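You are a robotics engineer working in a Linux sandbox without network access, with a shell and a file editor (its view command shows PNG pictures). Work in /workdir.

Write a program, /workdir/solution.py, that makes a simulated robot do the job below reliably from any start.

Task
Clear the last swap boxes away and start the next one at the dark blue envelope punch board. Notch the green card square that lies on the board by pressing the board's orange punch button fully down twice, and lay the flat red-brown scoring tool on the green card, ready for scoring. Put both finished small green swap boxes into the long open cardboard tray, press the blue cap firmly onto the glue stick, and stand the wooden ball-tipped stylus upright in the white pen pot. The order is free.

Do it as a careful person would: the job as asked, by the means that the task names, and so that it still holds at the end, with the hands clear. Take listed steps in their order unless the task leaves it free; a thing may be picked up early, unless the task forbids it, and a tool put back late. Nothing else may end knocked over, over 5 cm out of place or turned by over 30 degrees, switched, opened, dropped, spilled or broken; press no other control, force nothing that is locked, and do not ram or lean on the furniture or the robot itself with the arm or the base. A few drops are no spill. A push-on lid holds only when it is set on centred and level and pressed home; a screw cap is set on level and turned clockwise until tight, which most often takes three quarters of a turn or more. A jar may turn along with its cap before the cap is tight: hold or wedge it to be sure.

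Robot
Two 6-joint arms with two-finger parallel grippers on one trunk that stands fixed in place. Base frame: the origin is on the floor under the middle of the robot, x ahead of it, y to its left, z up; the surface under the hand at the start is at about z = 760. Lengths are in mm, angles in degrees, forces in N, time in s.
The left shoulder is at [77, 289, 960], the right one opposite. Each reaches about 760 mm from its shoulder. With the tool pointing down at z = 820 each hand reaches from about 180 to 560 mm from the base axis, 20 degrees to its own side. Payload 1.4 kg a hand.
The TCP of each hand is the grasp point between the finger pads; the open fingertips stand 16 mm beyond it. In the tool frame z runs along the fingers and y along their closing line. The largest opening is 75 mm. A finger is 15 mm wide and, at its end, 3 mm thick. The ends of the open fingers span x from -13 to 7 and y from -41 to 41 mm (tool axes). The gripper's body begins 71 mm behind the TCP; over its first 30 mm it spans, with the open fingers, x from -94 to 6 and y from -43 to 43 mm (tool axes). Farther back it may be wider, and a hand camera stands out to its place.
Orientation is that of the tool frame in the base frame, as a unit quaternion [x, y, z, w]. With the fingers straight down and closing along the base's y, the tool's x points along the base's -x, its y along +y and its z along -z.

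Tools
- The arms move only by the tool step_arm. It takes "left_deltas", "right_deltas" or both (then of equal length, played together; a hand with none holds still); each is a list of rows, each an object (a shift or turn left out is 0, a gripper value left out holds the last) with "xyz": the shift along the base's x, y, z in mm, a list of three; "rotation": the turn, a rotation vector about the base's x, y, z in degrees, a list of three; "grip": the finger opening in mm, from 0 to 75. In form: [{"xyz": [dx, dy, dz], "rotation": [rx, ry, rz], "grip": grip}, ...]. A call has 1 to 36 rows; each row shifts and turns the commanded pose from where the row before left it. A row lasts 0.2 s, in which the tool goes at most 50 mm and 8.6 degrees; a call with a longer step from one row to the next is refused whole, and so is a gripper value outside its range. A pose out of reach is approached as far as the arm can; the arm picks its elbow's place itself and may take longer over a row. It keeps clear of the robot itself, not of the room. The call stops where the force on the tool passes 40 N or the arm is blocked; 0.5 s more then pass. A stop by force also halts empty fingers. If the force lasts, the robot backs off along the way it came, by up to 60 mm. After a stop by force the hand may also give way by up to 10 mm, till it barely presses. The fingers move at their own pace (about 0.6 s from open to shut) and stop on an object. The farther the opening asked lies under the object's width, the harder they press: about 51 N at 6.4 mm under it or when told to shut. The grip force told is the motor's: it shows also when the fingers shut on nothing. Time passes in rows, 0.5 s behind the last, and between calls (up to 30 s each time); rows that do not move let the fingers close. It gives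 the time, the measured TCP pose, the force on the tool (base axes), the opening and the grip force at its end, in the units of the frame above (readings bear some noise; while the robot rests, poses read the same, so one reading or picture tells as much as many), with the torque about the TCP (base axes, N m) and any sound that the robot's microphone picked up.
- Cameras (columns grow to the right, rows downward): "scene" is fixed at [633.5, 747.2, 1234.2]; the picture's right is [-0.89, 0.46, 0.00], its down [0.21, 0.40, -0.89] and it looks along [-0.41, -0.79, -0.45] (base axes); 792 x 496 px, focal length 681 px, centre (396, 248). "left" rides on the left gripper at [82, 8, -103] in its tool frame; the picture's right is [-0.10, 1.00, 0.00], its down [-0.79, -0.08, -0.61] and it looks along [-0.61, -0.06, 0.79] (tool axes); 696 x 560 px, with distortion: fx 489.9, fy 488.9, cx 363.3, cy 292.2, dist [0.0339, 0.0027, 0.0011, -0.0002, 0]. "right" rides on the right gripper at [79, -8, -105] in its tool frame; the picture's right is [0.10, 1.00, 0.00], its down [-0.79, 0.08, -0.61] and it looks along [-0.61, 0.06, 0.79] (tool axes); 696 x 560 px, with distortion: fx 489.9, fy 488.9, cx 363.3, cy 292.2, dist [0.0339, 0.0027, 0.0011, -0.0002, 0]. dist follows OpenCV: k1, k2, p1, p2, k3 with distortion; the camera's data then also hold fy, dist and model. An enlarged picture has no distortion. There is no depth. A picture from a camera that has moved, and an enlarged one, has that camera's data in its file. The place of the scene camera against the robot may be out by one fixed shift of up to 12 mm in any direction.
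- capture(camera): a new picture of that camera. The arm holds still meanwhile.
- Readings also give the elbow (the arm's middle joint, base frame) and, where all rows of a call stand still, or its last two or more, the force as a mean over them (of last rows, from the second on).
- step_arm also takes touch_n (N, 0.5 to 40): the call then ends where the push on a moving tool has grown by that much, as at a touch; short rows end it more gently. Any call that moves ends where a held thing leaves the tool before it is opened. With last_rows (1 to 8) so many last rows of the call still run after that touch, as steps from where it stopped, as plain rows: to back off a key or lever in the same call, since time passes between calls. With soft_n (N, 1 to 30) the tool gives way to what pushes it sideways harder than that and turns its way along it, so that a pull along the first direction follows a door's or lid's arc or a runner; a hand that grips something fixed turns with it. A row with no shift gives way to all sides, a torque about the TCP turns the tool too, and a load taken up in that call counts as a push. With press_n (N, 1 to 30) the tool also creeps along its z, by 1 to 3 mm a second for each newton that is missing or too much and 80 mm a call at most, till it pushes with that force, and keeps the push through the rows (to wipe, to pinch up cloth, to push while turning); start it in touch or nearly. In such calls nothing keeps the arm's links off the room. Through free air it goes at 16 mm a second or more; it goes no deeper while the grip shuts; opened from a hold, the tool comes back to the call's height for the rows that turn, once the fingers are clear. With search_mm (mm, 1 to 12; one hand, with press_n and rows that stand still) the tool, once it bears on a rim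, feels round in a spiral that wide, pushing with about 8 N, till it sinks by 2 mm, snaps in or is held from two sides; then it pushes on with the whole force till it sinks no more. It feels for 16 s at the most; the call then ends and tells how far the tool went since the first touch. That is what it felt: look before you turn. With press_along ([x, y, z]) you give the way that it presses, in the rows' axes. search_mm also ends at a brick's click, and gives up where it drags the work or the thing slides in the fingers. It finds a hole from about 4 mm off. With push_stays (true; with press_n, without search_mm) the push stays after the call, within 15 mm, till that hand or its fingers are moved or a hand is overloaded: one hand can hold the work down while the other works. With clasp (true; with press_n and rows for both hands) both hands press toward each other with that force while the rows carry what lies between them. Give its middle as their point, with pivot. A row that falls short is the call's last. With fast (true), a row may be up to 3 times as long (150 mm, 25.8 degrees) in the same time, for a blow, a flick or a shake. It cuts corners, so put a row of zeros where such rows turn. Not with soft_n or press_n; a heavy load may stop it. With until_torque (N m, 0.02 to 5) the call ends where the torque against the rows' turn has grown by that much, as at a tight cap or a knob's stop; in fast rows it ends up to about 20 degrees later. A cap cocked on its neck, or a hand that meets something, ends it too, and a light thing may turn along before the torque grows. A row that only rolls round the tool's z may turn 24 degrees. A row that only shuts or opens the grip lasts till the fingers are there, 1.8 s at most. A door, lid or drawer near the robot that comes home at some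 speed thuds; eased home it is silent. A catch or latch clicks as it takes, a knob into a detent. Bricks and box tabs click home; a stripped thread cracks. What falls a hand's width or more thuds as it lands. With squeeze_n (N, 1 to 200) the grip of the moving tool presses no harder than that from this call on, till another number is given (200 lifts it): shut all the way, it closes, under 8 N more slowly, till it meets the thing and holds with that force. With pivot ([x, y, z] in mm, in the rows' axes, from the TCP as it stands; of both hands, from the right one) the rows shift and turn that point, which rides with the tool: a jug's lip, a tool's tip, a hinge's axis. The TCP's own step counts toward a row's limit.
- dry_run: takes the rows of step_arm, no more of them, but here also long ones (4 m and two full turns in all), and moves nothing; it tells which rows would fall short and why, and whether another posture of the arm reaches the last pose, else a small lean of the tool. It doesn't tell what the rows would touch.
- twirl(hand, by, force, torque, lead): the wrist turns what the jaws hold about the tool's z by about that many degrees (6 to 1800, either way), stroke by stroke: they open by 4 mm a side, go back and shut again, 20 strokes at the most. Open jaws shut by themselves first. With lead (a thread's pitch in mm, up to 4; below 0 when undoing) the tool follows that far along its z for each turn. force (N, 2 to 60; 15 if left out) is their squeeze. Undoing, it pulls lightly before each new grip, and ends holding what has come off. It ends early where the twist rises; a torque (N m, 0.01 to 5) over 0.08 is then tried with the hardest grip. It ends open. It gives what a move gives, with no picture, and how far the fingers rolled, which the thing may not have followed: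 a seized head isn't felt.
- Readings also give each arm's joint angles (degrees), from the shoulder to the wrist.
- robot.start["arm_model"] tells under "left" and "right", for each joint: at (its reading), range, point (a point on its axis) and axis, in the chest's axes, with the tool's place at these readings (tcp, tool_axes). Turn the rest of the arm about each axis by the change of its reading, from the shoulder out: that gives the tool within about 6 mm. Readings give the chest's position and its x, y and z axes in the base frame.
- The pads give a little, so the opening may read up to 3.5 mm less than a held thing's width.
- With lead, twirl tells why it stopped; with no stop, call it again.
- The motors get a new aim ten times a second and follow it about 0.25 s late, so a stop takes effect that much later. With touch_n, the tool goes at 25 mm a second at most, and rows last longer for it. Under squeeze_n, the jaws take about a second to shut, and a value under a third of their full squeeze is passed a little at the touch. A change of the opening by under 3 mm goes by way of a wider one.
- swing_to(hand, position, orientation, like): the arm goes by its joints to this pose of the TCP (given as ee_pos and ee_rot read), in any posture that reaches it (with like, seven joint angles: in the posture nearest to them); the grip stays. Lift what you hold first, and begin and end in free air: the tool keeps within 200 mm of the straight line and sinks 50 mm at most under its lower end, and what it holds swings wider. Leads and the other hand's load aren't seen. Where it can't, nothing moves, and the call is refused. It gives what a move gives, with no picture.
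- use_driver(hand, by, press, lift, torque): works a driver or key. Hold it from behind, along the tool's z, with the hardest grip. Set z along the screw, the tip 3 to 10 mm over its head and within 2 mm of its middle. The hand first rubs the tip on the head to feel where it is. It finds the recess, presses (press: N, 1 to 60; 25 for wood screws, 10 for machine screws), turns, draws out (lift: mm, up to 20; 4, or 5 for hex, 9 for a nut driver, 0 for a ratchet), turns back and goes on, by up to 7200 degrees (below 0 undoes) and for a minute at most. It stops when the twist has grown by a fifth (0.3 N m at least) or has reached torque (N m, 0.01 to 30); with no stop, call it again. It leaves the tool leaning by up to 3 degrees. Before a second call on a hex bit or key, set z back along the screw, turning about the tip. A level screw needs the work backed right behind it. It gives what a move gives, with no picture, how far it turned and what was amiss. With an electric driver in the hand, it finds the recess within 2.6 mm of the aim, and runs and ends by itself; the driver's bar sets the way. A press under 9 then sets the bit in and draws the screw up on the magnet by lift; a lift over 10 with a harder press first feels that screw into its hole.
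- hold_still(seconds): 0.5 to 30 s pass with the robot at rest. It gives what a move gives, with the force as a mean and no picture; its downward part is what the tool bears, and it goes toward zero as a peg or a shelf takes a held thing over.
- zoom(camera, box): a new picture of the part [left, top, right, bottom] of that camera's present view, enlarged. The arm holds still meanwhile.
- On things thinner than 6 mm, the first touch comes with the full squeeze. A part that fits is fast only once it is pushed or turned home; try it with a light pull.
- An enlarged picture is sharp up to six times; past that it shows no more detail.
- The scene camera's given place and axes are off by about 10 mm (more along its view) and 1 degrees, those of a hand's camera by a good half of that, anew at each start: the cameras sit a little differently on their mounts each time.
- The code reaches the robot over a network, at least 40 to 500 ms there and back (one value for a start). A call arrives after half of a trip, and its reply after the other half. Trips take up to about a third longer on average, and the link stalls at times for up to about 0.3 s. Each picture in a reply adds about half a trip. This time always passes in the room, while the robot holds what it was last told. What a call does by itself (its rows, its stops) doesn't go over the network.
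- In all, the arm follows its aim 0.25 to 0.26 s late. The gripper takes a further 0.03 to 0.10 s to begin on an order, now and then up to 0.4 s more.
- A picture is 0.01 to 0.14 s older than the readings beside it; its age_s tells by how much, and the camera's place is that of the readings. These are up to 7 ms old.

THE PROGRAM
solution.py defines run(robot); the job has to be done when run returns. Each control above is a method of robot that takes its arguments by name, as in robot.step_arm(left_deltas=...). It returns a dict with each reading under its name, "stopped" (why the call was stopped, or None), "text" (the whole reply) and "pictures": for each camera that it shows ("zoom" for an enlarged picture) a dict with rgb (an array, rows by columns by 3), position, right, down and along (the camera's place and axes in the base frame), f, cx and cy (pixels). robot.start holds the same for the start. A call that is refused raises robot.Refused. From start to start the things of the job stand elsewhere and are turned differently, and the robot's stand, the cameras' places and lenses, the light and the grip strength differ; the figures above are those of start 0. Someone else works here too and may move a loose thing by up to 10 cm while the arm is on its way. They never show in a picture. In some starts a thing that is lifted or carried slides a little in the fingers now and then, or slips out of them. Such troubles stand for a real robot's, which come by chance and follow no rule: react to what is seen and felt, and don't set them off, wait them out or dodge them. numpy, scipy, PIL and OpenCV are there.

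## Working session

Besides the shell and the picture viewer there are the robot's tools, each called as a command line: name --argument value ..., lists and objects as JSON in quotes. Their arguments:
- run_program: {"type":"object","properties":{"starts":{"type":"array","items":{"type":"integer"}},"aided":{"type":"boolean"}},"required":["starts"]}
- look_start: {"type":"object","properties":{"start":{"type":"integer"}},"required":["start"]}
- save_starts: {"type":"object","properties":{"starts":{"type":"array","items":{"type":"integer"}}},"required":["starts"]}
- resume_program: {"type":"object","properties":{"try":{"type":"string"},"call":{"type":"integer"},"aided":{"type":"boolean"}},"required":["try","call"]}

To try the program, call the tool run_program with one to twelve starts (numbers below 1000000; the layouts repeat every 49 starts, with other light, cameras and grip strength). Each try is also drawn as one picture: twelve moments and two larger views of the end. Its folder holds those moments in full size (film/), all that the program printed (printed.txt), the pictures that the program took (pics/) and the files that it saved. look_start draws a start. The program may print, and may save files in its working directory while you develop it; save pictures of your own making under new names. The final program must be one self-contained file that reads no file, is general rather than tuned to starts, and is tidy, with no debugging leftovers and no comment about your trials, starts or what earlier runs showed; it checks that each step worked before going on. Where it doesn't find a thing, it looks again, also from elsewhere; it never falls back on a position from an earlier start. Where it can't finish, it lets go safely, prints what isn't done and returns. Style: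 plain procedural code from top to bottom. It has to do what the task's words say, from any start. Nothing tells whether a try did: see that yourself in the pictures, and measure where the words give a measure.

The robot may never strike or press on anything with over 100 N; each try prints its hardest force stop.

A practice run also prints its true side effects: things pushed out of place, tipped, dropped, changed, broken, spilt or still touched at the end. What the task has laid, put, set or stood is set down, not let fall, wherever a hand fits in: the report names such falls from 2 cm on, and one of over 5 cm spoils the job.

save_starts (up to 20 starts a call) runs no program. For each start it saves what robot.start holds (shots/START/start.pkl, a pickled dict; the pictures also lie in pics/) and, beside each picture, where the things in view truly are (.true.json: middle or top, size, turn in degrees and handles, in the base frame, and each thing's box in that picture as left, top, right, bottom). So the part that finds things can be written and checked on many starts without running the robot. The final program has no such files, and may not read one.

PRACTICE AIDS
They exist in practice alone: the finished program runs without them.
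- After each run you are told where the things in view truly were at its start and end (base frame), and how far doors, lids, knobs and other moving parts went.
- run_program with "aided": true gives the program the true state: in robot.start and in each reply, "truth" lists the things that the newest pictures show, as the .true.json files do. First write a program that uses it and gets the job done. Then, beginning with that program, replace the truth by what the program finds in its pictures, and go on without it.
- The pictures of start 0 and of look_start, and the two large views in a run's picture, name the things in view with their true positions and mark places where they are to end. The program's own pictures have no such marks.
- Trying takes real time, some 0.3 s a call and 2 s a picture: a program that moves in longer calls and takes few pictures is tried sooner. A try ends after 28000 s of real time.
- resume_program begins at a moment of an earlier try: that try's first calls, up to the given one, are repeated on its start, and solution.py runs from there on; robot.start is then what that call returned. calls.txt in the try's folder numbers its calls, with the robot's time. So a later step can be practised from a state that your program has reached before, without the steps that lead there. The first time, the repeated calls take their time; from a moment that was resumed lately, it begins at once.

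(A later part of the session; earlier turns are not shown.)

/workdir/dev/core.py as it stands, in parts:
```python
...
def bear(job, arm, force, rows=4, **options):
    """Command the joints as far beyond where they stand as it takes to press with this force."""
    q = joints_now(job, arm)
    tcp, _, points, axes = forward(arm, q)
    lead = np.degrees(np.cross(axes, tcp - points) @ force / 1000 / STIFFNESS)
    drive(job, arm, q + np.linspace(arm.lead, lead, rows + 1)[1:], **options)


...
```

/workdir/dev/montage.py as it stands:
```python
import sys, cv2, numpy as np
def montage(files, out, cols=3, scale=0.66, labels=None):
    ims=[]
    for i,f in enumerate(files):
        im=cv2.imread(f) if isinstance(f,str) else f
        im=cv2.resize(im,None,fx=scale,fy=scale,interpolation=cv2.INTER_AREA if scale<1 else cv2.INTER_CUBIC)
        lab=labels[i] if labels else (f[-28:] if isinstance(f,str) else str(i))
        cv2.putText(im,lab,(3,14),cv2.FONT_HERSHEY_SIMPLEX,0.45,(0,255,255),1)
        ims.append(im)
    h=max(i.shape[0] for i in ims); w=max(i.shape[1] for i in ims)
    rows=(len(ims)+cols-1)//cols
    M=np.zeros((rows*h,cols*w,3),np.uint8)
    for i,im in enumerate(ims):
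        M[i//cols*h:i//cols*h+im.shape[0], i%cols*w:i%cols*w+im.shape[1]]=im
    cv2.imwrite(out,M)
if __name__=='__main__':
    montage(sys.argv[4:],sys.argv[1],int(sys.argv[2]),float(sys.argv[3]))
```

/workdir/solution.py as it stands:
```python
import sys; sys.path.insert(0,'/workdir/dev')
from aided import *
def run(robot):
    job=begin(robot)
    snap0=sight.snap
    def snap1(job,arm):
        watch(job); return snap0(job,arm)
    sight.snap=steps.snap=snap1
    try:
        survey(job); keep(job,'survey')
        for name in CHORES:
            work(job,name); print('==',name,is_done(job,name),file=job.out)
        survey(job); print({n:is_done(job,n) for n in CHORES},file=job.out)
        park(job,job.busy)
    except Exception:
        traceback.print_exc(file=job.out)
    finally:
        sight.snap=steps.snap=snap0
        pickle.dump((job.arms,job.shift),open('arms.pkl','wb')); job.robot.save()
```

run_program --starts '[1,3]' --aided true

```text
start 1: the program ran to its end; ended at 756 s after 560 calls; force stops 0; side effects: glue stick was pushed out of place; picture: runs/026_start1/film.png
truly, at the start (base frame, mm): orange punch button middle [399.0, 50.0, 787.0], slid to -0.0 (shut 0.0, open 8.0); swap box middle [549.0, 215.0, 773.0], turned -90.0 degrees; cardboard tray top [339.0, 327.0, 764.0], turned 48.0 degrees; swap box middle [549.0, 125.0, 773.0], turned -90.0 degrees; glue stick middle [549.0, 15.0, 804.0], turned -90.0 degrees; scoring tool middle [321.0, -171.0, 763.0], turned -46.0 degrees; card square middle [335.0, 50.0, 768.0]; ball stylus middle [345.0, -312.0, 764.0], turned -28.0 degrees; pen pot top [440.0, -145.0, 764.0], turned -90.0 degrees; pen pot middle [440.0, -145.0, 809.0], turned -90.0 degrees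; cardboard tray middle [339.0, 327.0, 774.0], turned 48.0 degrees; envelope punch board middle [341.0, 49.0, 771.0], turned -90.0 degrees; glue stick cap middle [550.0, -70.0, 778.0], turned -90.0 degrees; card square middle [554.0, 386.0, 763.0]; circle punch lever middle [547.0, -276.0, 802.0], turned to -0.0 degrees (shut 0.0, open 7.0); circle punch middle [553.0, -275.0, 775.0], turned -86.0 degrees
truly, at the end (base frame, mm): orange punch button middle [400.0, 50.0, 787.0], slid to -0.0 (shut 0.0, open 8.0); swap box middle [312.0, 291.0, 773.0], turned 178.0 degrees; cardboard tray top [340.0, 327.0, 764.0], turned 48.0 degrees; swap box middle [372.0, 357.0, 773.0], turned -82.0 degrees; glue stick middle [600.0, 46.0, 804.0], turned -98.0 degrees; scoring tool middle [336.0, 46.0, 771.0], turned 60.0 degrees; card square middle [341.0, 47.0, 768.0]; ball stylus middle [463.0, -133.0, 817.0], turned 46.0 degrees; pen pot top [440.0, -145.0, 764.0], turned -90.0 degrees; cardboard tray middle [340.0, 327.0, 774.0], turned 48.0 degrees; kitchen scale tare button middle [518.0, 629.0, 779.0], slid to -0.0 (shut 0.0, open 2.0); heart punch lever middle [554.0, -385.0, 803.0], turned to -0.0 degrees (shut 0.0, open 7.0); card square middle [554.0, 386.0, 763.0]; chipboard tag middle [525.0, -630.0, 761.0], turned -87.0 degrees; heart punch middle [558.0, -385.0, 775.0], turned -95.0 degrees; circle punch lever middle [547.0, -276.0, 802.0], turned to -0.0 degrees (shut 0.0, open 7.0)
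truly, parts that move: orange punch button slides from 0 (shut) to 8 (open) mm: -0 at the start, -0 to 8 on the way, -0 at the end; circle punch lever turns from 0 (shut) to 7 (open) degrees: -0 at the start, -0 to -0 on the way, -0 at the end; kitchen scale tare button slides from 0 (shut) to 2 (open) mm: -0 at the start, -0 to -0 on the way, -0 at the end; heart punch lever turns from 0 (shut) to 7 (open) degrees: -0 at the start, -0 to -0 on the way, -0 at the end; flower embosser lever turns from 0 (shut) to 7 (open) degrees: -0 at the start, -0 to -0 on the way, -0 at the end; green ink pad lid turns from 0 (shut) to 180 (open) degrees: -0 at the start, -0 to -0 on the way, -0 at the end; red ink pad lid turns from 0 (shut) to 180 (open) degrees: -0 at the start, -0 to -0 on the way, -0 at the end
cap: the cap does not go over the stick's neck
cap: the cap does not go over the stick's neck
cap: no hand has room for the cap

start 3: the program ran to its end; ended at 861 s after 602 calls; force stops 1, the hardest at 40 N; side effects: glue stick was pushed out of place; picture: runs/026_start3/film.png
truly, at the start (base frame, mm): orange punch button middle [399.0, 50.0, 787.0], slid to -0.0 (shut 0.0, open 8.0); swap box middle [549.0, 215.0, 773.0], turned -90.0 degrees; cardboard tray top [354.0, 415.0, 764.0], turned -91.0 degrees; swap box middle [549.0, 125.0, 773.0], turned -90.0 degrees; glue stick middle [549.0, 15.0, 804.0], turned -90.0 degrees; scoring tool middle [218.0, -155.0, 763.0], turned 96.0 degrees; card square middle [335.0, 50.0, 768.0]; ball stylus middle [323.0, -248.0, 764.0], turned 175.0 degrees; pen pot top [416.0, -164.0, 764.0], turned 112.0 degrees; envelope punch board middle [341.0, 49.0, 771.0], turned -90.0 degrees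; pen pot middle [416.0, -164.0, 809.0], turned 112.0 degrees; cardboard tray middle [354.0, 415.0, 774.0], turned -91.0 degrees; card square middle [554.0, 386.0, 763.0]; glue stick cap middle [550.0, -70.0, 778.0], turned -90.0 degrees; craft mat middle [631.0, 365.0, 761.0], turned -86.0 degrees; grid paper pad middle [649.0, 35.0, 762.0], turned -86.0 degrees
truly, at the end (base frame, mm): orange punch button middle [399.0, 50.0, 787.0], slid to -0.0 (shut 0.0, open 8.0); swap box middle [347.0, 371.0, 773.0], turned -40.0 degrees; cardboard tray top [355.0, 415.0, 764.0], turned -91.0 degrees; swap box middle [348.0, 460.0, 773.0], turned -50.0 degrees; glue stick middle [662.0, 28.0, 804.0], turned -96.0 degrees; scoring tool middle [324.0, 56.0, 771.0], turned 124.0 degrees; card square middle [332.0, 50.0, 768.0]; ball stylus middle [419.0, -166.0, 806.0], turned -150.0 degrees; pen pot top [417.0, -163.0, 764.0], turned 112.0 degrees; cardboard tray middle [355.0, 415.0, 774.0], turned -91.0 degrees; flower embosser lever middle [563.0, -501.0, 808.0], turned to -0.0 degrees (shut 0.0, open 7.0); heart punch lever middle [554.0, -385.0, 803.0], turned to -0.0 degrees (shut 0.0, open 7.0); kitchen scale tare button middle [518.0, 629.0, 779.0], slid to -0.0 (shut 0.0, open 2.0); chipboard tag middle [525.0, -630.0, 761.0], turned -87.0 degrees; card square middle [554.0, 386.0, 763.0]; heart punch middle [558.0, -385.0, 775.0], turned -95.0 degrees
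truly, parts that move: orange punch button slides from 0 (shut) to 8 (open) mm: -0 at the start, -0 to 8 on the way, -0 at the end; circle punch lever turns from 0 (shut) to 7 (open) degrees: -0 at the start, -0 to -0 on the way, -0 at the end; heart punch lever turns from 0 (shut) to 7 (open) degrees: -0 at the start, -0 to -0 on the way, -0 at the end; kitchen scale tare button slides from 0 (shut) to 2 (open) mm: -0 at the start, -0 to -0 on the way, -0 at the end; flower embosser lever turns from 0 (shut) to 7 (open) degrees: -0 at the start, -0 to -0 on the way, -0 at the end
cap: the cap does not go over the stick's neck
cap: the cap does not go over the stick's neck
cap: no hand has room for the cap
```

```bash
cd /workdir && cut -c1-230 runs/026_start1/out.txt | head -110
```

```text
[334.1  49.9   0.  104.4] 0.8845988832590707 [7, 7] [(array([-0. ,  0.2, -0.1, -0.5, -1.4, -3.3]), array([ 0.5,  0.9, -0.3, -0.3,  0.5,  0.4]), array([-2.4,  1.4,  0.1,  0.3, -0.9,  0.5])), (array([-0. ,  0.1, -0.4,  0.2,  1. ,  0
STATE survey calls 55
120 l on button [392.2  54.  809.9] F [-0.9  0.1  5.9] o 0.0 
123 l press 28 [392.1  54.5 806.7] F [-4.6  2.9 24.6] o 0.0 
124 l press 41 [390.3  54.9 795.2] F [-6.7  4.9 32.3] o 0.0  heard: click
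138 l on button [392.3  54.3 809.5] F [-0.1 -1.5  6. ] o 0.0 
140 l press 28 [392.   54.3 800. ] F [-6.6  4.9 20.8] o 0.0  heard: click
== button True
158 l at first box 1.069844606477659 [543.7 124.8 786.6] F [ 0.7 -0.3  1.1] o 69.4 
160 l shut first box [-0.  -4.7 21.5 90.  18.   0.   0.  70.   0. ] [542.7 124.6 782.4] F [-0.6  0.6  0.9] o 52.8 
174 l down 2.521634453607362 [365.  359.4 787.1] F [-2.5 -0.6  8.4] o 52.8 
   CHANGE 178 swap box [(549.0, 215.0, 773.0, -90.0, 0), (351.0, 356.0, 831.0, -82.0, 2)] -> (372.0, 357.0, 773.0, -82.0, 0) hand [347.1 356.3 847.2]
   moved first box [370.1 360.2 768.6] [371.1 356.9 764. ] -81.34534395430774 -82.0
== first box True
193 l at second box 1.056106050361791 [548.1 212.8 785.1] F [0.5 0.7 0.2] o 52.4 
195 l shut second box [  2.  -0.  20. 180.   0.   0.   0.  52.   0.] [547.2 212.9 782. ] F [-1.2  0.1  1.4] o 35.3 
208 l down 0.40536545184613715 [307.2 293.1 783.4] F [0.3 0.9 1.6] o 35.3 
   CHANGE 213 swap box [(312.0, 292.0, 835.0, 178.0, 1), (372.0, 357.0, 773.0, -82.0, 0)] -> (312.0, 291.0, 773.0, 178.0, 0) hand [306.5 293.  842.7]
   moved second box [309.2 293.1 765.4] [311.1 290.9 764. ] 178.53203116340674 178.0
== second box True
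235 r at cap 0.09083183673647 [543.7 -70.  790.6] F [0.4 0.2 1.5] o 40.9 
236 r shut cap [ -5.4   1.   26.5 350.   33.    0.    0.   41.5   0. ] [543.2 -70.9 788. ] F [-0.3  0.1  1.5] o 24.6 
244 r cap in hand [19.2 -1.7 16.4] [ 8.4  0.  23.2] cap [537.4   5.6 866.1] stick [548.9  13.6 764. ] [542.8  10.9 890.2] F [2.2 1.2 1.9] o 24.6 
247 r cap in hand [15.4 -1.3 18.8] [ 8.4  0.  23.2] cap [551.4  14.3 863.3] stick [549.  13. 764.] [553.3  17.  887.4] F [0.8 1.3 1.3] o 24.6 
248 r aim [-0.5 -0.6 24.5] [550.4  15.1 875. ] F [3.  2.1 0.4] o 24.6 
251 r peck [ 9.5  6.8 18.3] [560.3  22.5 868.8] F [4.6 3.9 3.5] o 24.6 
254 r cap in hand [15.1 -1.3 18.9] [ 8.4  0.  23.2] cap [548.5  12.7 863.9] stick [549.3  13.6 764. ] [550.1  15.1 888. ] F [4.7 4.2 0.9] o 24.6 
258 r aim [-0.2 -0.4 25.1] [550.8  15.7 875.6] F [3.2 2.3 0.7] o 24.6 
261 r peck [12.8  7.7 17.9] [563.8  23.7 868.4] F [6.4 3.5 3.9] o 24.6 
264 r cap in hand [18.8 -1.7 16.6] [ 8.4  0.  23.2] cap [545.    9.4 862.6] stick [548.8  13.  764. ] [550.1  14.4 886.7] F [2.2 1.1 0.6] o 24.6 
267 r cap in hand [18.2 -1.8 17. ] [ 8.4  0.  23.2] cap [550.2  12.7 862.6] stick [548.4  12.8 764. ] [554.5  17.4 886.7] F [11.5  8.1  1.2] o 24.6 
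268 r aim [-0.8 -2.  25.4] [551.2  15.  875.9] F [ 6.9  4.2 -0.5] o 24.6 
271 r peck [ 7.1  3.6 18.4] [559.   20.6 868.9] F [7.1 3.5 3.3] o 24.6 
274 r cap in hand [ 7.2  0.2 24. ] [ 8.4  0.  23.2] cap [558.3  21.  871.5] stick [548.5  13.3 764. ] [552.2  17.3 895.5] F [1.3 0.8 1. ] o 24.6 
277 r cap in hand [19.2 -1.7 16.4] [ 8.4  0.  23.2] cap [535.1   3.4 861. ] stick [549.   13.2 764. ] [540.8   8.6 885.1] F [ 4.3  3.8 -0.2] o 24.6 
280 r cap in hand [16.8 -1.3 17.9] [ 8.4  0.  23.2] cap [552.4  14.1 859.4] stick [549.2  12.9 764. ] [555.8  17.5 883.5] F [10.9  5.9  1.3] o 24.6 
283 r aim [-0.1  0.1 23.5] [550.8  15.4 874. ] F [6.9 3.7 0.8] o 24.6 
286 r peck [ 8.4  5.3 18.3] [559.3  20.6 868.8] F [2.9 2.2 1.5] o 24.6 
289 r cap in hand [17.5 -0.4 17.4] [ 8.4  0.  23.2] cap [545.8  11.6 862.6] stick [548.5  13.7 764. ] [550.2  14.7 886.7] F [6.7 5.2 1.5] o 24.6 
293 r aim [-0.8 -0.5 24.8] [553.1  16.8 875.3] F [-1.4 -0.3  1.2] o 24.6 
296 r peck [10.9  7.1 17.1] [564.7  24.4 867.6] F [5.  2.8 2.9] o 24.6 
299 r cap in hand [18.5 -1.8 16.8] [ 8.4  0.  23.2] cap [548.   12.1 862.9] stick [548.6  12.6 764. ] [552.8  17.1 887. ] F [5.4 2.8 1.1] o 24.6 
304 r aim [ 0.8  0.3 22.8] [553.4  17.3 873.3] F [-2.1 -1.4 -0.3] o 24.6 
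306 r peck [11.   6.5 14.5] [563.6  23.5 865. ] F [4.8 4.8 2.7] o 24.6 
309 r cap in hand [18.4 -1.1 16.7] [ 8.4  0.  23.2] cap [547.4  13.2 866.5] stick [548.   13.1 764. ] [552.4  17.3 890.6] F [5.  4.6 1.9] o 24.6 
317 r aim [ 0.8 -0.9 24.3] [556.3  17.9 874.8] F [-2.7 -1.3  0.9] o 24.6 
320 r peck [11.4  6.2 13.4] [567.   24.9 863.9] F [2.2 2.2 4.2] o 24.6 
324 r cap in hand [ 7.4  0.7 23.8] [ 8.4  0.  23.2] cap [558.9  20.9 858.7] stick [547.8  12.9 764. ] [553.8  17.1 882.8] F [4.6 3.9 0.7] o 24.6 
325 r TROUBLE cap the cap does not go over the stick's neck [539.    6.9 890.8] F [6.6 4.8 0.8] o 24.6 
336 r down -0.11910954702102572 [541.8 -70.1 786.9] F [-3.5 -1.   1.4] o 24.6 
   CHANGE 341 glue stick cap [(522.0, 0.0, 887.0, -47.0, 1)] -> (550.0, -69.0, 778.0, -87.0, 0) hand [510.  -66.9 841.7]
   moved cap [547.1 -71.1 762.8] [549.1 -69.1 764. ] 0.1114541369181481 0.0
355 r at cap -0.08261952103146086 [543.6 -68.3 790.4] F [0.3 0.7 0.8] o 41.5 
357 r shut cap [ -5.4   1.   26.5 350.   33.    0.    0.   41.5   0. ] [544.1 -68.1 789.9] F [-2.7 -1.3  1.7] o 24.5 
365 r cap in hand [ 9.   0.7 25. ] [ 9.9 -0.  24.5] cap [546.7  12.1 859.5] stick [548.6  12.  764. ] [542.    8.7 885.5] F [4.4 2.5 0.7] o 24.5 
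370 r aim [ 1.1 -0.8 25. ] [545.    7.8 875.5] F [2.2 1.7 0.6] o 24.5 
372 r peck [ 9.1  4.5 16.2] [553.   13.1 866.7] F [4.3 3.2 4.9] o 24.5 
376 r cap in hand [ 9.2  0.7 24.9] [ 9.9 -0.  24.5] cap [546.9  10.1 859. ] stick [548.8  12.6 764. ] [542.5   6.7 884.9] F [ 3.8  1.7 -0.2] o 24.5 
381 r aim [ 0.1  0.  23.2] [544.4   9.3 873.7] F [1.  0.1 0.9] o 24.5 
384 r peck [ 9.1  6.4 16.2] [553.4  15.7 866.7] F [2.9 1.9 5. ] o 24.5 
387 r cap in hand [ 9.3  0.4 24.9] [ 9.9 -0.  24.5] cap [547.4  12.1 862.1] stick [548.6  13.  764. ] [542.7   8.9 888.1] F [-0.7 -0.4 -0.3] o 24.5 
391 r aim [-0.6 -0.2 23.9] [543.3   9.5 874.4] F [ 0.1 -0.6  0.6] o 24.5 
394 r peck [-0.1 -0.5  2.6] [543.8   9.2 853.1] F [-1.3 -0.2  1.4] o 24.5 
396 r press [2.8 1.8 0.5] [546.7  11.6 851. ] F [1.6 0.8 3.8] o 24.5 
397 r press [ 6.2  3.7 -0.7] [550.1  13.5 849.8] F [-1.1 -0.4  4.3] o 24.5 
398 r press [ 9.5  5.9 -1.2] [553.4  15.7 849.3] F [ 0.4 -0.   5.8] o 24.5 
400 r press [13.5  8.1 -1.9] [557.4  17.9 848.7] F [-0.4 -0.1  6.4] o 24.5 
401 r press [16.6 10.5 -2.7] [560.6  20.3 847.8] F [-0.5 -0.1  8.4] o 24.5 
403 r press [20.4 12.6 -3.3] [564.3  22.4 847.2] F [-1.1 -0.8  9.6] o 24.5 
404 r press [23.9 15.3 -3.7] [567.8  25.1 846.8] F [-2.  -1.6 10.3] o 24.5 
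406 r press [27.1 17.3 -4.6] [571.1  27.1 845.9] F [-3.5 -2.  11.7] o 24.5 
407 r press [30.3 19.4 -5.1] [574.2  29.2 845.4] F [-4.7 -2.6 12.9] o 24.5 
409 r press [35.  22.4 -5.5] [578.9  32.2 845. ] F [-4.8 -2.8 13.4] o 24.5 
410 r press [40.2 25.8 -6.4] [584.1  35.5 844.1] F [-4.9 -3.2 14.4] o 24.5 
412 r press [44.9 28.9 -6.9] [588.8  38.7 843.6] F [-6.6 -4.2 14.9] o 24.5 
413 r eased [47.2 29.1 -2.2] [591.1  38.9 848.3] F [-3.2 -1.8  2.5] o 24.5 
   CHANGE 418 glue stick [(548.0, 14.0, 804.0, -90.0, 0)] -> (601.0, 47.0, 804.0, -92.0, 0) hand [551.6  12.6 901.2]
   CHANGE 418 glue stick cap [(519.0, -4.0, 881.0, -48.0, 1)] -> (601.0, 47.0, 839.0, -44.0, 0) hand [551.6  12.6 901.2]
441 l at cap -0.6638870182730443 [594.1  50.6 850.5] F [-2.6  0.9  0.4] o 41.3 
442 l shut cap [ -5.2   3.   26.2 330.   39.    0.    0.   41.5   0. ] [595.4  50.7 850.9] F [ 1.  -0.6  1.5] o 24.4 
   not seen stick [548.6  13.  764. ] 15
   moved stick [548.6  13.  764. ] [600.1  46.9 764. ] 0.0 0.0
455 l cap in hand [11.4 -0.8 24. ] [11.5 -0.  23.9] cap [598.8  44.4 861.5] stick [601.4  48.6 764. ] [594.   48.  887.4] F [ 4.5 -1.5  0.8] o 24.4 
458 l cap in hand [11.4 -0.8 24. ] [11.5 -0.  23.9] cap [599.6  46.6 860.4] stick [601.4  48.5 764. ] [594.8  50.2 886.3] F [ 4.1 -2.1  0.2] o 24.4 
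463 l aim [ 0.9 -0.4 25.1] [597.5  51.7 875.2] F [ 0.4 -0.4  1.2] o 24.4 
466 l peck [ 8.4 -3.2 16.4] [605.   48.9 866.6] F [ 3.5 -1.5  3.5] o 24.4 
469 l cap in hand [11.5 -1.4 23.9] [11.5 -0.  23.9] cap [600.2  48.2 860.7] stick [600.4  47.4 764. ] [595.9  52.2 886.6] F [-6.6  3.  -0.8] o 24.4 
475 l aim [-0.3  0.  23.6] [595.8  51.4 873.7] F [ 3.9 -1.7  1.4] o 24.4 
478 l peck [ 7.6 -3.2 16.3] [603.8  48.2 866.5] F [ 0.6 -0.4  2.9] o 24.4 
481 l cap in hand [11.4 -1.  24. ] [11.5 -0.  23.9] cap [600.5  48.7 858.6] stick [601.5  49.1 764. ] [595.9  52.4 884.6] F [ 0.8  0.6 -0.1] o 24.4 
486 l aim [ 0.2  0.1 23.4] [598.   52.4 873.5] F [ 0.9 -0.5  0.8] o 24.4 
489 l peck [12.2 -4.9 21.3] [610.   47.4 871.4] F [-0.1 -0.6  4.8] o 24.4 
492 l cap in hand [11.5 -1.2 23.9] [11.5 -0.  23.9] cap [602.9  48.3 861.1] stick [601.   47.6 764. ] [598.3  52.2 887. ] F [ 2.7 -1.6  0.5] o 24.4 
497 l aim [-0.8 -0.1 20.8] [594.8  51.8 871. ] F [ 3.9 -0.6 -0.2] o 24.4 
500 l peck [ 9.5 -4.8 16.8] [605.1  47.1 866.9] F [ 4.5 -2.3  3.8] o 24.4 
503 l cap in hand [11.6 -1.2 23.8] [11.5 -0.  23.9] cap [599.5  48.1 856. ] stick [601.5  49.  764. ] [595.3  51.9 882. ] F [11.4 -4.9  0.6] o 24.4 
508 l aim [ 0.6  0.  24.8] [597.9  52.9 874.9] F [ 2.4 -1.7  0.7] o 24.4 
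511 l peck [13.  -5.5 21.4] [610.3  47.4 871.6] F [ 2.2 -0.9  3.2] o 24.4 
514 l cap in hand [12.1 -1.7 23.5] [11.5 -0.  23.9] cap [601.5  49.6 859. ] stick [599.8  47.9 764. ] [597.9  53.6 884.9] F [11.4 -5.7  1. ] o 24.4 
521 l aim [-0.4  0.1 22.2] [597.5  51.  872.3] F [0.5 0.4 0.1] o 24.4 
524 l peck [ 7.3 -4.7 16.3] [605.2  46.2 866.4] F [-2.3  1.   3.1] o 24.4 
527 l cap in hand [11.2 -1.2 24.2] [11.5 -0.  23.9] cap [603.   45.1 865.1] stick [600.9  47.1 764. ] [598.1  49.3 891. ] F [-6.6  2.2  0.3] o 24.4 
528 l aim [-1.4  0.1 22.3] [592.8  52.4 872.5] F [ 5.8 -3.2 -0.1] o 24.4 
531 l peck [ 9.7 -5.3 18.2] [603.9  47.  868.4] F [ 5.8 -3.   1.8] o 24.4 
534 l cap in hand [12.2 -1.  23.4] [11.5 -0.  23.9] cap [596.6  49.  854.7] stick [600.7  47.4 764. ] [593.1  52.2 880.7] F [ 3.9 -1.9  0.9] o 24.4 
537 l cap in hand [11.2 -1.3 24.2] [11.5 -0.  23.9] cap [603.2  46.1 864.1] stick [600.8  47.7 764. ] [598.2  50.4 889.9] F [ 2.4 -0.8  1.9] o 24.4 
541 l aim [ 0.2 -1.4 25.3] [595.2  51.1 875.4] F [ 4.7 -2.6  1. ] o 24.4 
543 l peck [ 5.8 -3.4 16. ] [600.8  49.1 866.2] F [ 1.3 -0.1  2.2] o 24.4 
546 l cap in hand [12.1 -0.9 23.4] [11.5 -0.  23.9] cap [597.1  49.  853.4] stick [600.8  47.2 764. ] [593.5  52.2 879.4] F [ 5.4 -1.7  0.5] o 24.4 
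550 l cap in hand [11.3 -0.7 24. ] [11.5 -0.  23.9] cap [605.2  45.7 863.3] stick [600.9  48.1 764. ] [600.2  49.4 889.2] F [-1.8  0.9  0.9] o 24.4 
```

View /workdir/runs/026_start1/film.png

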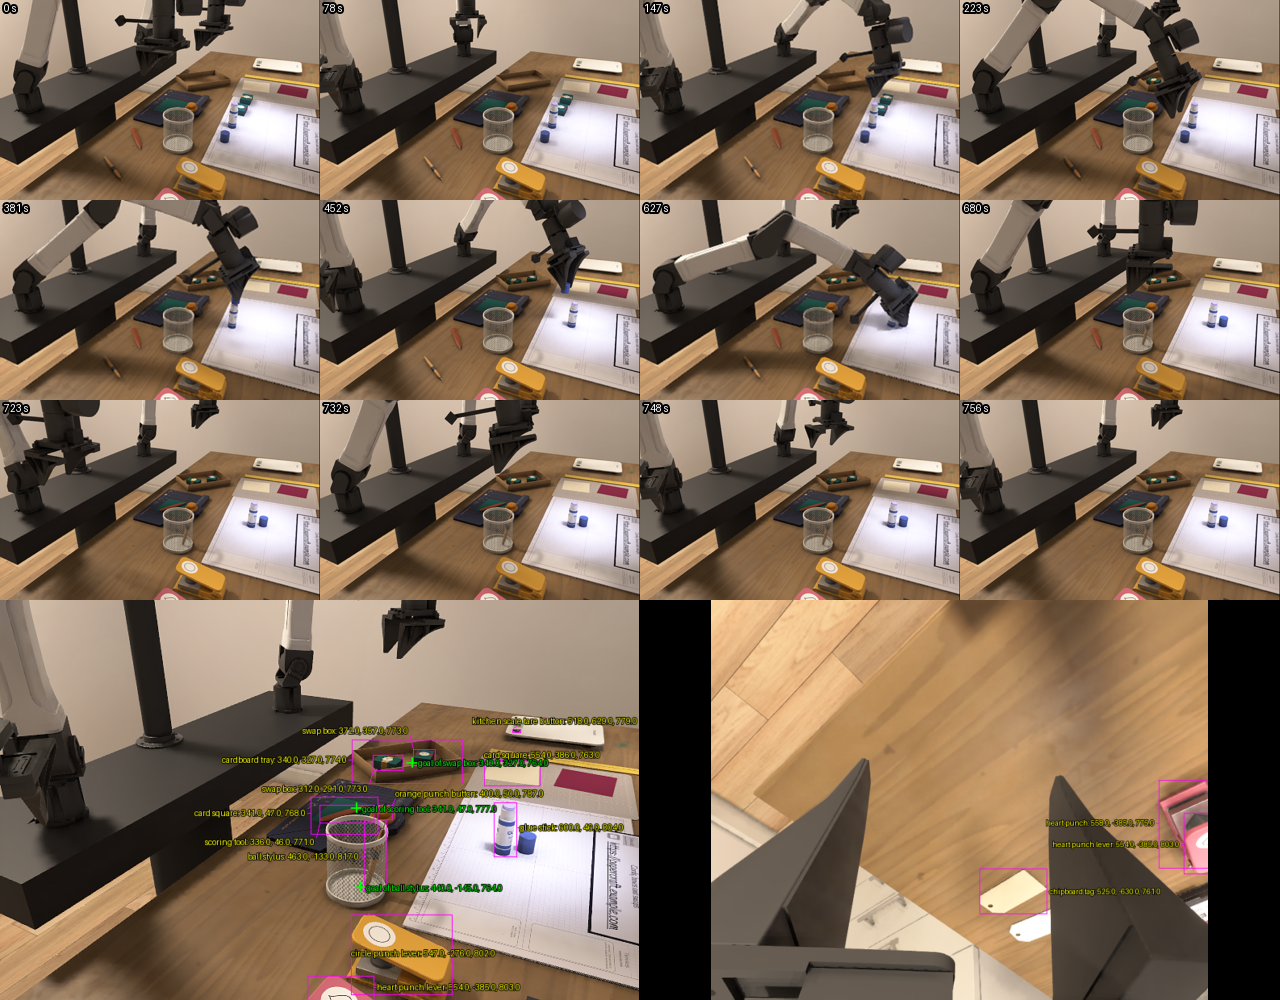

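```bash
cd /workdir && ls -la --time-style=full-iso runs/026_start1/{solution.py,log.pkl,film.png} runs/026_start3/{solution.py,log.pkl,film.png} | cut -c25-; Z=$(ls runs/026_start1/pics/*zoom.png); set -- $Z; Y=$(ls runs/026_start3/pics/*zoom.png | head -2); python3 dev/montage.py view/m1.png 4 0.5 $1 $2 $6 ${13} ${16} ${20} $Y; grep -v CHANGE runs/026_start3/out.txt | cut -c1-150 | sed -n 2,50p
```

```text
   1551660 1970-01-01 00:00:00.000000000 +0000 runs/026_start1/film.png
 116952097 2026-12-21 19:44:33.710800955 +0000 runs/026_start1/log.pkl
       673 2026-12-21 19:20:57.177092332 +0000 runs/026_start1/solution.py
   1555780 1970-01-01 00:00:00.000000000 +0000 runs/026_start3/film.png
 124193549 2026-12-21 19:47:06.586806224 +0000 runs/026_start3/log.pkl
       673 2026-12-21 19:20:57.774213335 +0000 runs/026_start3/solution.py
STATE survey calls 55
125 l on button [392.9  55.  809.6] F [ 1.1 -0.2  6.7] o 0.0 
128 l press 28 [393.   55.2 807.2] F [-5.4  3.9 25.5] o 0.0 
129 l press 41 [395.2  54.4 807.6] F [-9.5  4.4 44.7] o 0.3 stopped in row 4 (left hand): the force on the tool passed its limit a heard: click
139 l on button [391.4  55.5 810.4] F [-6.1  4.1  3.5] o 0.0 
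141 l press 28 [391.2  56.3 800.3] F [-6.7  4.6 26.5] o 0.0  heard: click
== button True
156 l at first box 0.6825432443074533 [544.7 126.6 786.2] F [-0.1  0.5  2.7] o 69.7 
158 l shut first box [-0.  -4.7 21.5 90.  18.   0.   0.  70.   0. ] [544.8 127.1 785. ] F [ 1.8 -0.1  1.1] o 53.0 
169 l down 1.4844201078896049 [345.  459.6 786. ] F [-3.  -1.7  1.1] o 53.0 
== first box True
   not seen second box [549.1 216.  764. ] 15
   moved second box [549.1 216.  764. ] [576.1 120.  764. ] -90.0 -94.0
197 l at second box -0.35199757679481536 [569.7 119.4 785.3] F [0.2 0.4 3.1] o 70.4 
199 l shut second box [-0.  -5.5 21.7 90.  24.   0.   0.  70.   0. ] [569.2 119.3 783. ] F [0.1 0.2 1.4] o 53.0 
210 l down -0.9814030105153506 [344.2 367.7 783.7] F [-4.4  0.9  2.9] o 53.0 
== second box True
237 r at cap -0.6736452651009586 [544.6 -69.5 789.7] F [ 0.1 -0.3  1.4] o 40.8 
239 r shut cap [-5.7  0.  26.4  0.  36.   0.   0.  41.5  0. ] [544.6 -69.5 789.6] F [-0.3  0.3  2.2] o 24.6 
246 r cap in hand [ 8.   0.4 25.8] [10.7  0.  23.9] cap [553.5  14.8 861.2] stick [552.   16.1 764. ] [546.2  10.4 886.9] F [4.9 3.2 0.7] o 24.6 
252 r aim [-0.3  1.  24.2] [544.4  12.6 874.6] F [4.4 2.8 1.2] o 24.6 
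254 r peck [11.3  7.1 21. ] [556.   18.7 871.4] F [3.5 2.  4.5] o 24.6 
258 r cap in hand [ 8.3  0.2 25.7] [10.7  0.  23.9] cap [554.2  16.1 865.3] stick [552.1  16.3 764. ] [547.   11.9 890.9] F [4.6 2.3 0.6] o 24.6 
263 r aim [ 0.3 -0.2 23.7] [545.2  11.8 874.1] F [4.3 0.6 1. ] o 24.6 
266 r peck [11.7  8.8 21.8] [556.6  20.9 872.1] F [5.5 2.3 4.2] o 24.6 
270 r cap in hand [ 8.1 -0.1 25.8] [10.7  0.  23.9] cap [555.5  15.1 862.8] stick [552.4  16.2 764. ] [548.   10.9 888.4] F [0.7 0.8 1.2] o 24.6 
274 r aim [-0.3 -0.1 23.8] [544.6  12.  874.2] F [4.9 1.6 1.4] o 24.6 
277 r peck [ 5.1  3.7 16.4] [549.9  15.8 866.8] F [2.9 1.2 4.1] o 24.6 
280 r cap in hand [ 8.   0.1 25.9] [10.7  0.  23.9] cap [554.3  16.3 865.3] stick [553.   15.8 764. ] [546.7  11.9 891. ] F [6.7 4.6 1.9] o 24.6 
286 r aim [-0.7 -0.6 22.6] [545.6  11.3 873. ] F [2.2 2.4 0.6] o 24.6 
289 r peck [ 7.4  5.1 16.8] [553.7  17.  867.1] F [2.3 1.6 3.8] o 24.6 
292 r cap in hand [ 7.2  0.3 26.5] [10.7  0.  23.9] cap [559.4  16.8 870.2] stick [552.5  16.5 764. ] [550.7  11.6 895.7] F [-0.7 -0.3  0.9] o 24.6 
296 r cap in hand [ 8.3  0.3 25.7] [10.7  0.  23.9] cap [553.8  15.  864.4] stick [552.   17.4 764. ] [546.6  10.5 890.1] F [3.6 2.1 1.3] o 24.6 
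302 r aim [-0.3 -0.1 24.5] [544.5  12.8 874.9] F [2.1 0.4 1.2] o 24.6 
304 r peck [10.3  7.8 21.7] [555.2  20.7 872. ] F [4.9 4.2 5. ] o 24.6 
308 r cap in hand [ 8.2  0.2 25.7] [10.7  0.  23.9] cap [553.9  16.1 863.6] stick [552.5  16.7 764. ] [546.5  11.7 889.2] F [2.7 1.7 0.7] o 24.6 
315 r aim [ 0.5  0.7 23.5] [547.4  14.  873.8] F [0.4 0.6 0.6] o 24.6 
317 r peck [13.1  9.8 21.2] [560.   23.1 871.5] F [1.9 1.6 5.2] o 24.6 
321 r cap in hand [ 8.2  0.1 25.7] [10.7  0.  23.9] cap [555.4  17.4 863.6] stick [552.3  16.6 764. ] [548.1  13.1 889.2] F [2.3 1.  1.7] o 24.6 
323 r aim [ 0.8 -1.6 23.1] [543.9   9.6 873.4] F [3.7 1.4 0.5] o 24.6 
326 r peck [ 8.5  3.  16.3] [551.6  14.2 866.7] F [4.1 2.5 2.7] o 24.6 
329 r cap in hand [ 8.2  0.4 25.7] [10.7  0.  23.9] cap [552.3  14.3 861.9] stick [553.   16.1 764. ] [545.1   9.8 887.5] F [4.4 3.7 2.1] o 24.6 
338 r aim [ 0.1  0.1 24.4] [546.8  12.1 874.7] F [0.  0.4 1.1] o 24.6 
340 r peck [13.3  8.9 21.6] [559.9  21.  872. ] F [ 1.  -0.2  5.5] o 24.6 
344 r cap in hand [ 8.3  0.6 25.6] [10.7  0.  23.9] cap [554.9  16.5 861.2] stick [551.5  16.6 764. ] [548.1  11.8 886.8] F [1.2 2.5 0. ] o 24.6 
349 r aim [ 0.4 -0.5 23.7] [544.2  11.  874.1] F [5.8 2.9 1. ] o 24.6 
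351 r peck [ 6.9  4.3 16.5] [550.7  15.8 866.9] F [2.4 1.2 3.2] o 24.6 
355 r cap in hand [ 8.   0.1 25.9] [10.7  0.  23.9] cap [551.8  15.9 861.1] stick [552.   16.3 764. ] [544.3  11.5 886.8] F [4.3 2.2 1.5] o 24.6 
361 r aim [-0.5 -0.6 20.6] [546.7  12.8 870.9] F [2.2 1.8 1.1] o 24.6 
```

View /workdir/view/m1.png

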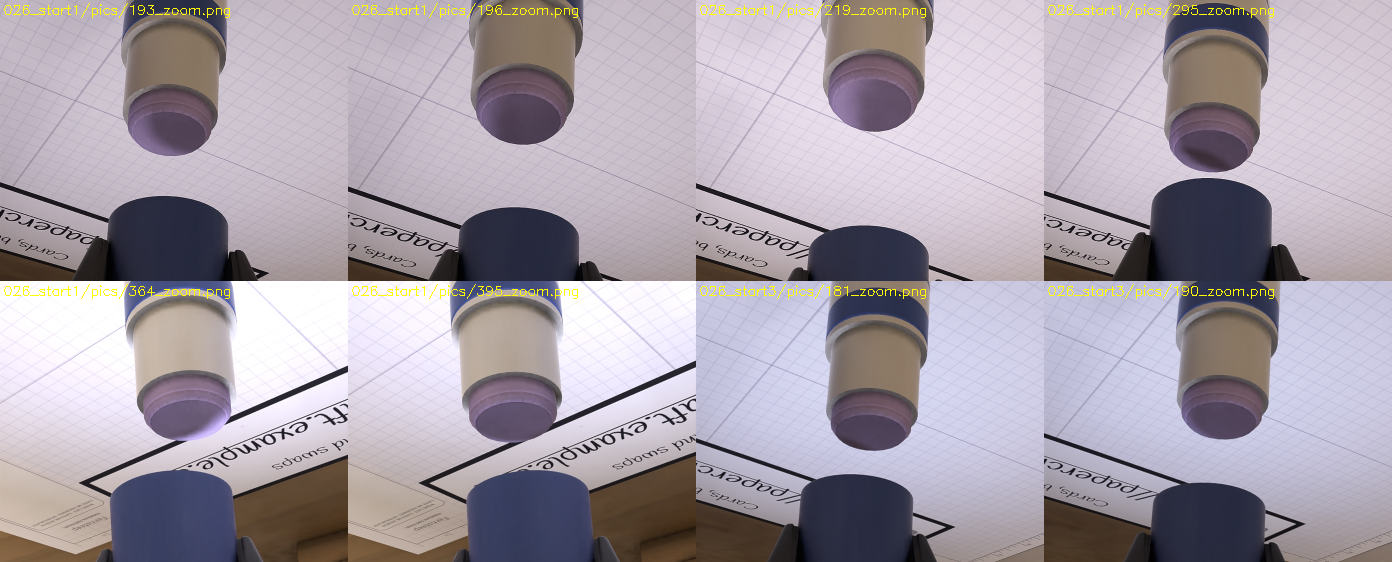

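```bash
cd /workdir && for s in 1 3; do sed -n '/== cap/,$p' runs/026_start$s/out.txt | cut -c1-220; grep -E "r press|l press|eased" runs/026_start$s/out.txt | tail -22 | cut -c1-110 | grep -v "press 28\|press 41" | tail -$((s==3?22:0)); done
```

```text
== cap False
655 r at stylus 7.901238276291451 [ 369.6 -325.5  780.4] F [-1.7  0.1  5.9] o 23.1 
657 r shut stylus [ 28.5   0.   17.5   0.  -18.    0.    0.   23.   -3. ] [ 369.4 -326.1  780.4] F [-0.  -1.   3.7] o 6.7 
672 r down 1.0987143868875364 [ 434.7 -147.4  862.3] F [-0.2 -0.5  1.9] o 6.7 
   CHANGE 680 ball stylus [(445.0, -146.0, 943.0, 27.0, 79)] -> (463.0, -133.0, 817.0, 46.0, 76) hand [ 422.5 -157.4  954.1]
== stylus True
699 r at tool 7.413352416789621 [ 315.6 -164.4  779.5] F [0.7 1.8 8.1] o 34.5 
700 r shut tool [-9.2  0.  17.1  0.  10.   0.   0.  34.  -0. ] [ 314.9 -164.5  779.3] F [0.8 0.4 7.9] o 16.6 
713 r down 0.9151001798037441 [325.4  40.3 787.7] F [-2.8 -4.5  2. ] o 16.6 
   CHANGE 718 scoring tool [(326.0, 38.0, 826.0, 60.0, 0)] -> (336.0, 46.0, 771.0, 60.0, 0) hand [319.5  28.3 842. ]
   CHANGE 718 card square [(335.0, 50.0, 768.0, 0, 0), (554.0, 386.0, 763.0, 0, 0), (694.0, 401.0, 763.0, 0, 0)] -> (341.0, 47.0, 768.0, 0, 0) hand [319.5  28.3 842. ]
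   moved tool [329.3  47.4 768.3] [335.1  45.9 768. ] 59.4595921384001 60.0
== tool True
   CHANGE 723 card square [(335.0, 50.0, 768.0, 0, 0), (554.0, 386.0, 763.0, 0, 0), (694.0, 401.0, 763.0, 0, 0)] -> (341.0, 47.0, 768.0, 0, 0) hand [ 193.4 -308.9  987.6]
   CHANGE 726 card square [(335.0, 50.0, 768.0, 0, 0), (554.0, 386.0, 763.0, 0, 0), (694.0, 401.0, 763.0, 0, 0)] -> (341.0, 47.0, 768.0, 0, 0) hand [ 166.4 -161.3  986.1]
   CHANGE 729 card square [(335.0, 50.0, 768.0, 0, 0), (554.0, 386.0, 763.0, 0, 0), (694.0, 401.0, 763.0, 0, 0)] -> (341.0, 47.0, 768.0, 0, 0) hand [ 325.4 -126.5  986.8]
   CHANGE 732 card square [(335.0, 50.0, 768.0, 0, 0), (554.0, 386.0, 763.0, 0, 0), (694.0, 401.0, 763.0, 0, 0)] -> (341.0, 47.0, 768.0, 0, 0) hand [ 429.9 -138.7  999.7]
   CHANGE 735 card square [(335.0, 50.0, 768.0, 0, 0), (554.0, 386.0, 763.0, 0, 0), (694.0, 401.0, 763.0, 0, 0)] -> (341.0, 47.0, 768.0, 0, 0) hand [ 365.  -389.9  986.1]
   CHANGE 741 card square [(335.0, 50.0, 768.0, 0, 0), (554.0, 386.0, 763.0, 0, 0), (694.0, 401.0, 763.0, 0, 0)] -> (341.0, 47.0, 768.0, 0, 0) hand [193.8 305.6 983.2]
   CHANGE 745 card square [(335.0, 50.0, 768.0, 0, 0), (554.0, 386.0, 763.0, 0, 0), (694.0, 401.0, 763.0, 0, 0)] -> (341.0, 47.0, 768.0, 0, 0) hand [167.8 158.2 980.9]
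   CHANGE 748 card square [(335.0, 50.0, 768.0, 0, 0), (554.0, 386.0, 763.0, 0, 0), (694.0, 401.0, 763.0, 0, 0)] -> (341.0, 47.0, 768.0, 0, 0) hand [324.4 124.4 982.4]
   CHANGE 750 card square [(335.0, 50.0, 768.0, 0, 0), (554.0, 386.0, 763.0, 0, 0), (694.0, 401.0, 763.0, 0, 0)] -> (341.0, 47.0, 768.0, 0, 0) hand [432.  134.4 994.5]
   CHANGE 754 card square [(335.0, 50.0, 768.0, 0, 0), (554.0, 386.0, 763.0, 0, 0), (694.0, 401.0, 763.0, 0, 0)] -> (341.0, 47.0, 768.0, 0, 0) hand [364.3 387.6 980.8]
   not seen stylus None 0
{'button': True, 'first box': np.True_, 'second box': np.True_, 'cap': np.False_, 'stylus': True, 'tool': True}
== cap False
752 r at stylus 6.93294628047795 [ 363.9 -264.5  779.5] F [ 2.6 -0.3  4.4] o 50.4 
755 r shut stylus [-41.5   0.   17.5 180.  -18.    0.  -14.   51.   -0. ] [ 363.5 -264.4  779.4] F [ 2.  -0.   3.8] o 5.8 
771 r down 3.170292411003061 [ 418.7 -163.5  864.7] F [ 0.1 -1.6  5.3] o 5.5 
   CHANGE 780 ball stylus [(421.0, -165.0, 921.0, -150.0, 76)] -> (419.0, -166.0, 806.0, -150.0, 96) hand [ 390.1 -178.5  976. ]
== stylus True
804 l at tool 5.576855616357875 [ 237.2 -153.2  777.6] F [-0.2 -0.8  4.3] o 74.3 
807 l shut tool [ -0.8  -0.   17.1 180.   10.    0.   20.   74.   -0. ] [ 236.9 -155.   778. ] F [-0.7 -0.8  5.4] o 16.5 
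816 l down 0.045539209059143104 [329.3  53.7 786.8] F [ 0.1 -0.4  2.6] o 16.5 
   CHANGE 820 scoring tool [(320.0, 63.0, 818.0, 122.0, 1)] -> (324.0, 56.0, 771.0, 124.0, 0) hand [321.8  60.9 834.5]
   moved tool [327.7  56.6 769. ] [324.1  57.  768. ] 120.45404659166091 124.0
== tool True
   not seen stylus None 0
{'button': True, 'first box': np.True_, 'second box': np.True_, 'cap': False, 'stylus': True, 'tool': True}
642 r press [15.   9.4 -1.6] [556.8  19.9 848.7] F [-0.2  0.3  6.1] o 24.4 
644 r press [19.1 11.8 -2.3] [560.9  22.3 848.1] F [0.  0.4 7.8] o 24.4 
645 r press [21.9 14.6 -3.1] [563.7  25.1 847.3] F [-2.9 -1.6  8.4] o 24.4 
647 r press [26.5 17.  -3.4] [568.3  27.5 847. ] F [-1.7 -0.9  9.9] o 24.4 
648 r press [29.4 19.  -3.9] [571.3  29.5 846.4] F [-3.7 -1.5 11.6] o 24.4 
650 r press [33.4 21.4 -4.5] [575.2  31.9 845.8] F [-4.  -2.1 12.2] o 24.4 
652 r press [37.9 24.6 -4.9] [579.7  35.1 845.4] F [-4.5 -2.6 13.4] o 24.4 
653 r press [42.7 27.6 -5.6] [584.5  38.1 844.7] F [-2.7 -1.7 13.4] o 24.4 
655 r eased [47.  30.2 -1.6] [588.8  40.7 848.8] F [-9.6 -6.4  2.9] o 24.4 
702 l press [ 3.  -0.3  1.3] [603.6  56.1 851.2] F [-2.2  1.6  2.3] o 24.2 
704 l press [ 7.8 -2.8  1.5] [608.3  53.7 851.4] F [ 1.9 -0.7  3.9] o 24.2 
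705 l press [10.4 -4.   0.6] [611.   52.5 850.6] F [-3.2  1.6  4.9] o 24.2 
706 l press [14.4 -5.6 -0.1] [614.9  50.8 849.8] F [-2.7  1.1  5.8] o 24.2 
708 l press [18.4 -7.7 -0.7] [618.9  48.7 849.2] F [-0.4  0.5  6.3] o 24.2 
710 l press [ 22.3 -10.   -1.2] [622.8  46.5 848.7] F [-1.1  0.5  8. ] o 24.2 
711 l press [ 26.3 -12.   -1.9] [626.9  44.5 848. ] F [-2.7  1.6  8.7] o 24.2 
713 l press [ 29.7 -14.5  -2.4] [630.3  41.9 847.5] F [-1.2  0.6 10.2] o 24.2 
714 l press [ 33.3 -16.2  -2.7] [633.8  40.2 847.2] F [-3.5  1.3 10.5] o 24.2 
716 l press [ 38.2 -18.   -3.5] [638.7  38.5 846.5] F [-4.6  2.2 11.5] o 24.2 
717 l press [ 42.3 -19.9  -4.1] [642.8  36.6 845.8] F [-4.1  2.  12.3] o 24.2 
719 l press [ 46.1 -21.7  -4.6] [646.6  34.8 845.3] F [-6.4  3.  12.9] o 24.2 
720 l eased [ 50.  -22.5  -1.5] [650.5  33.9 848.4] F [-4.2  1.   3.8] o 24.2 
```

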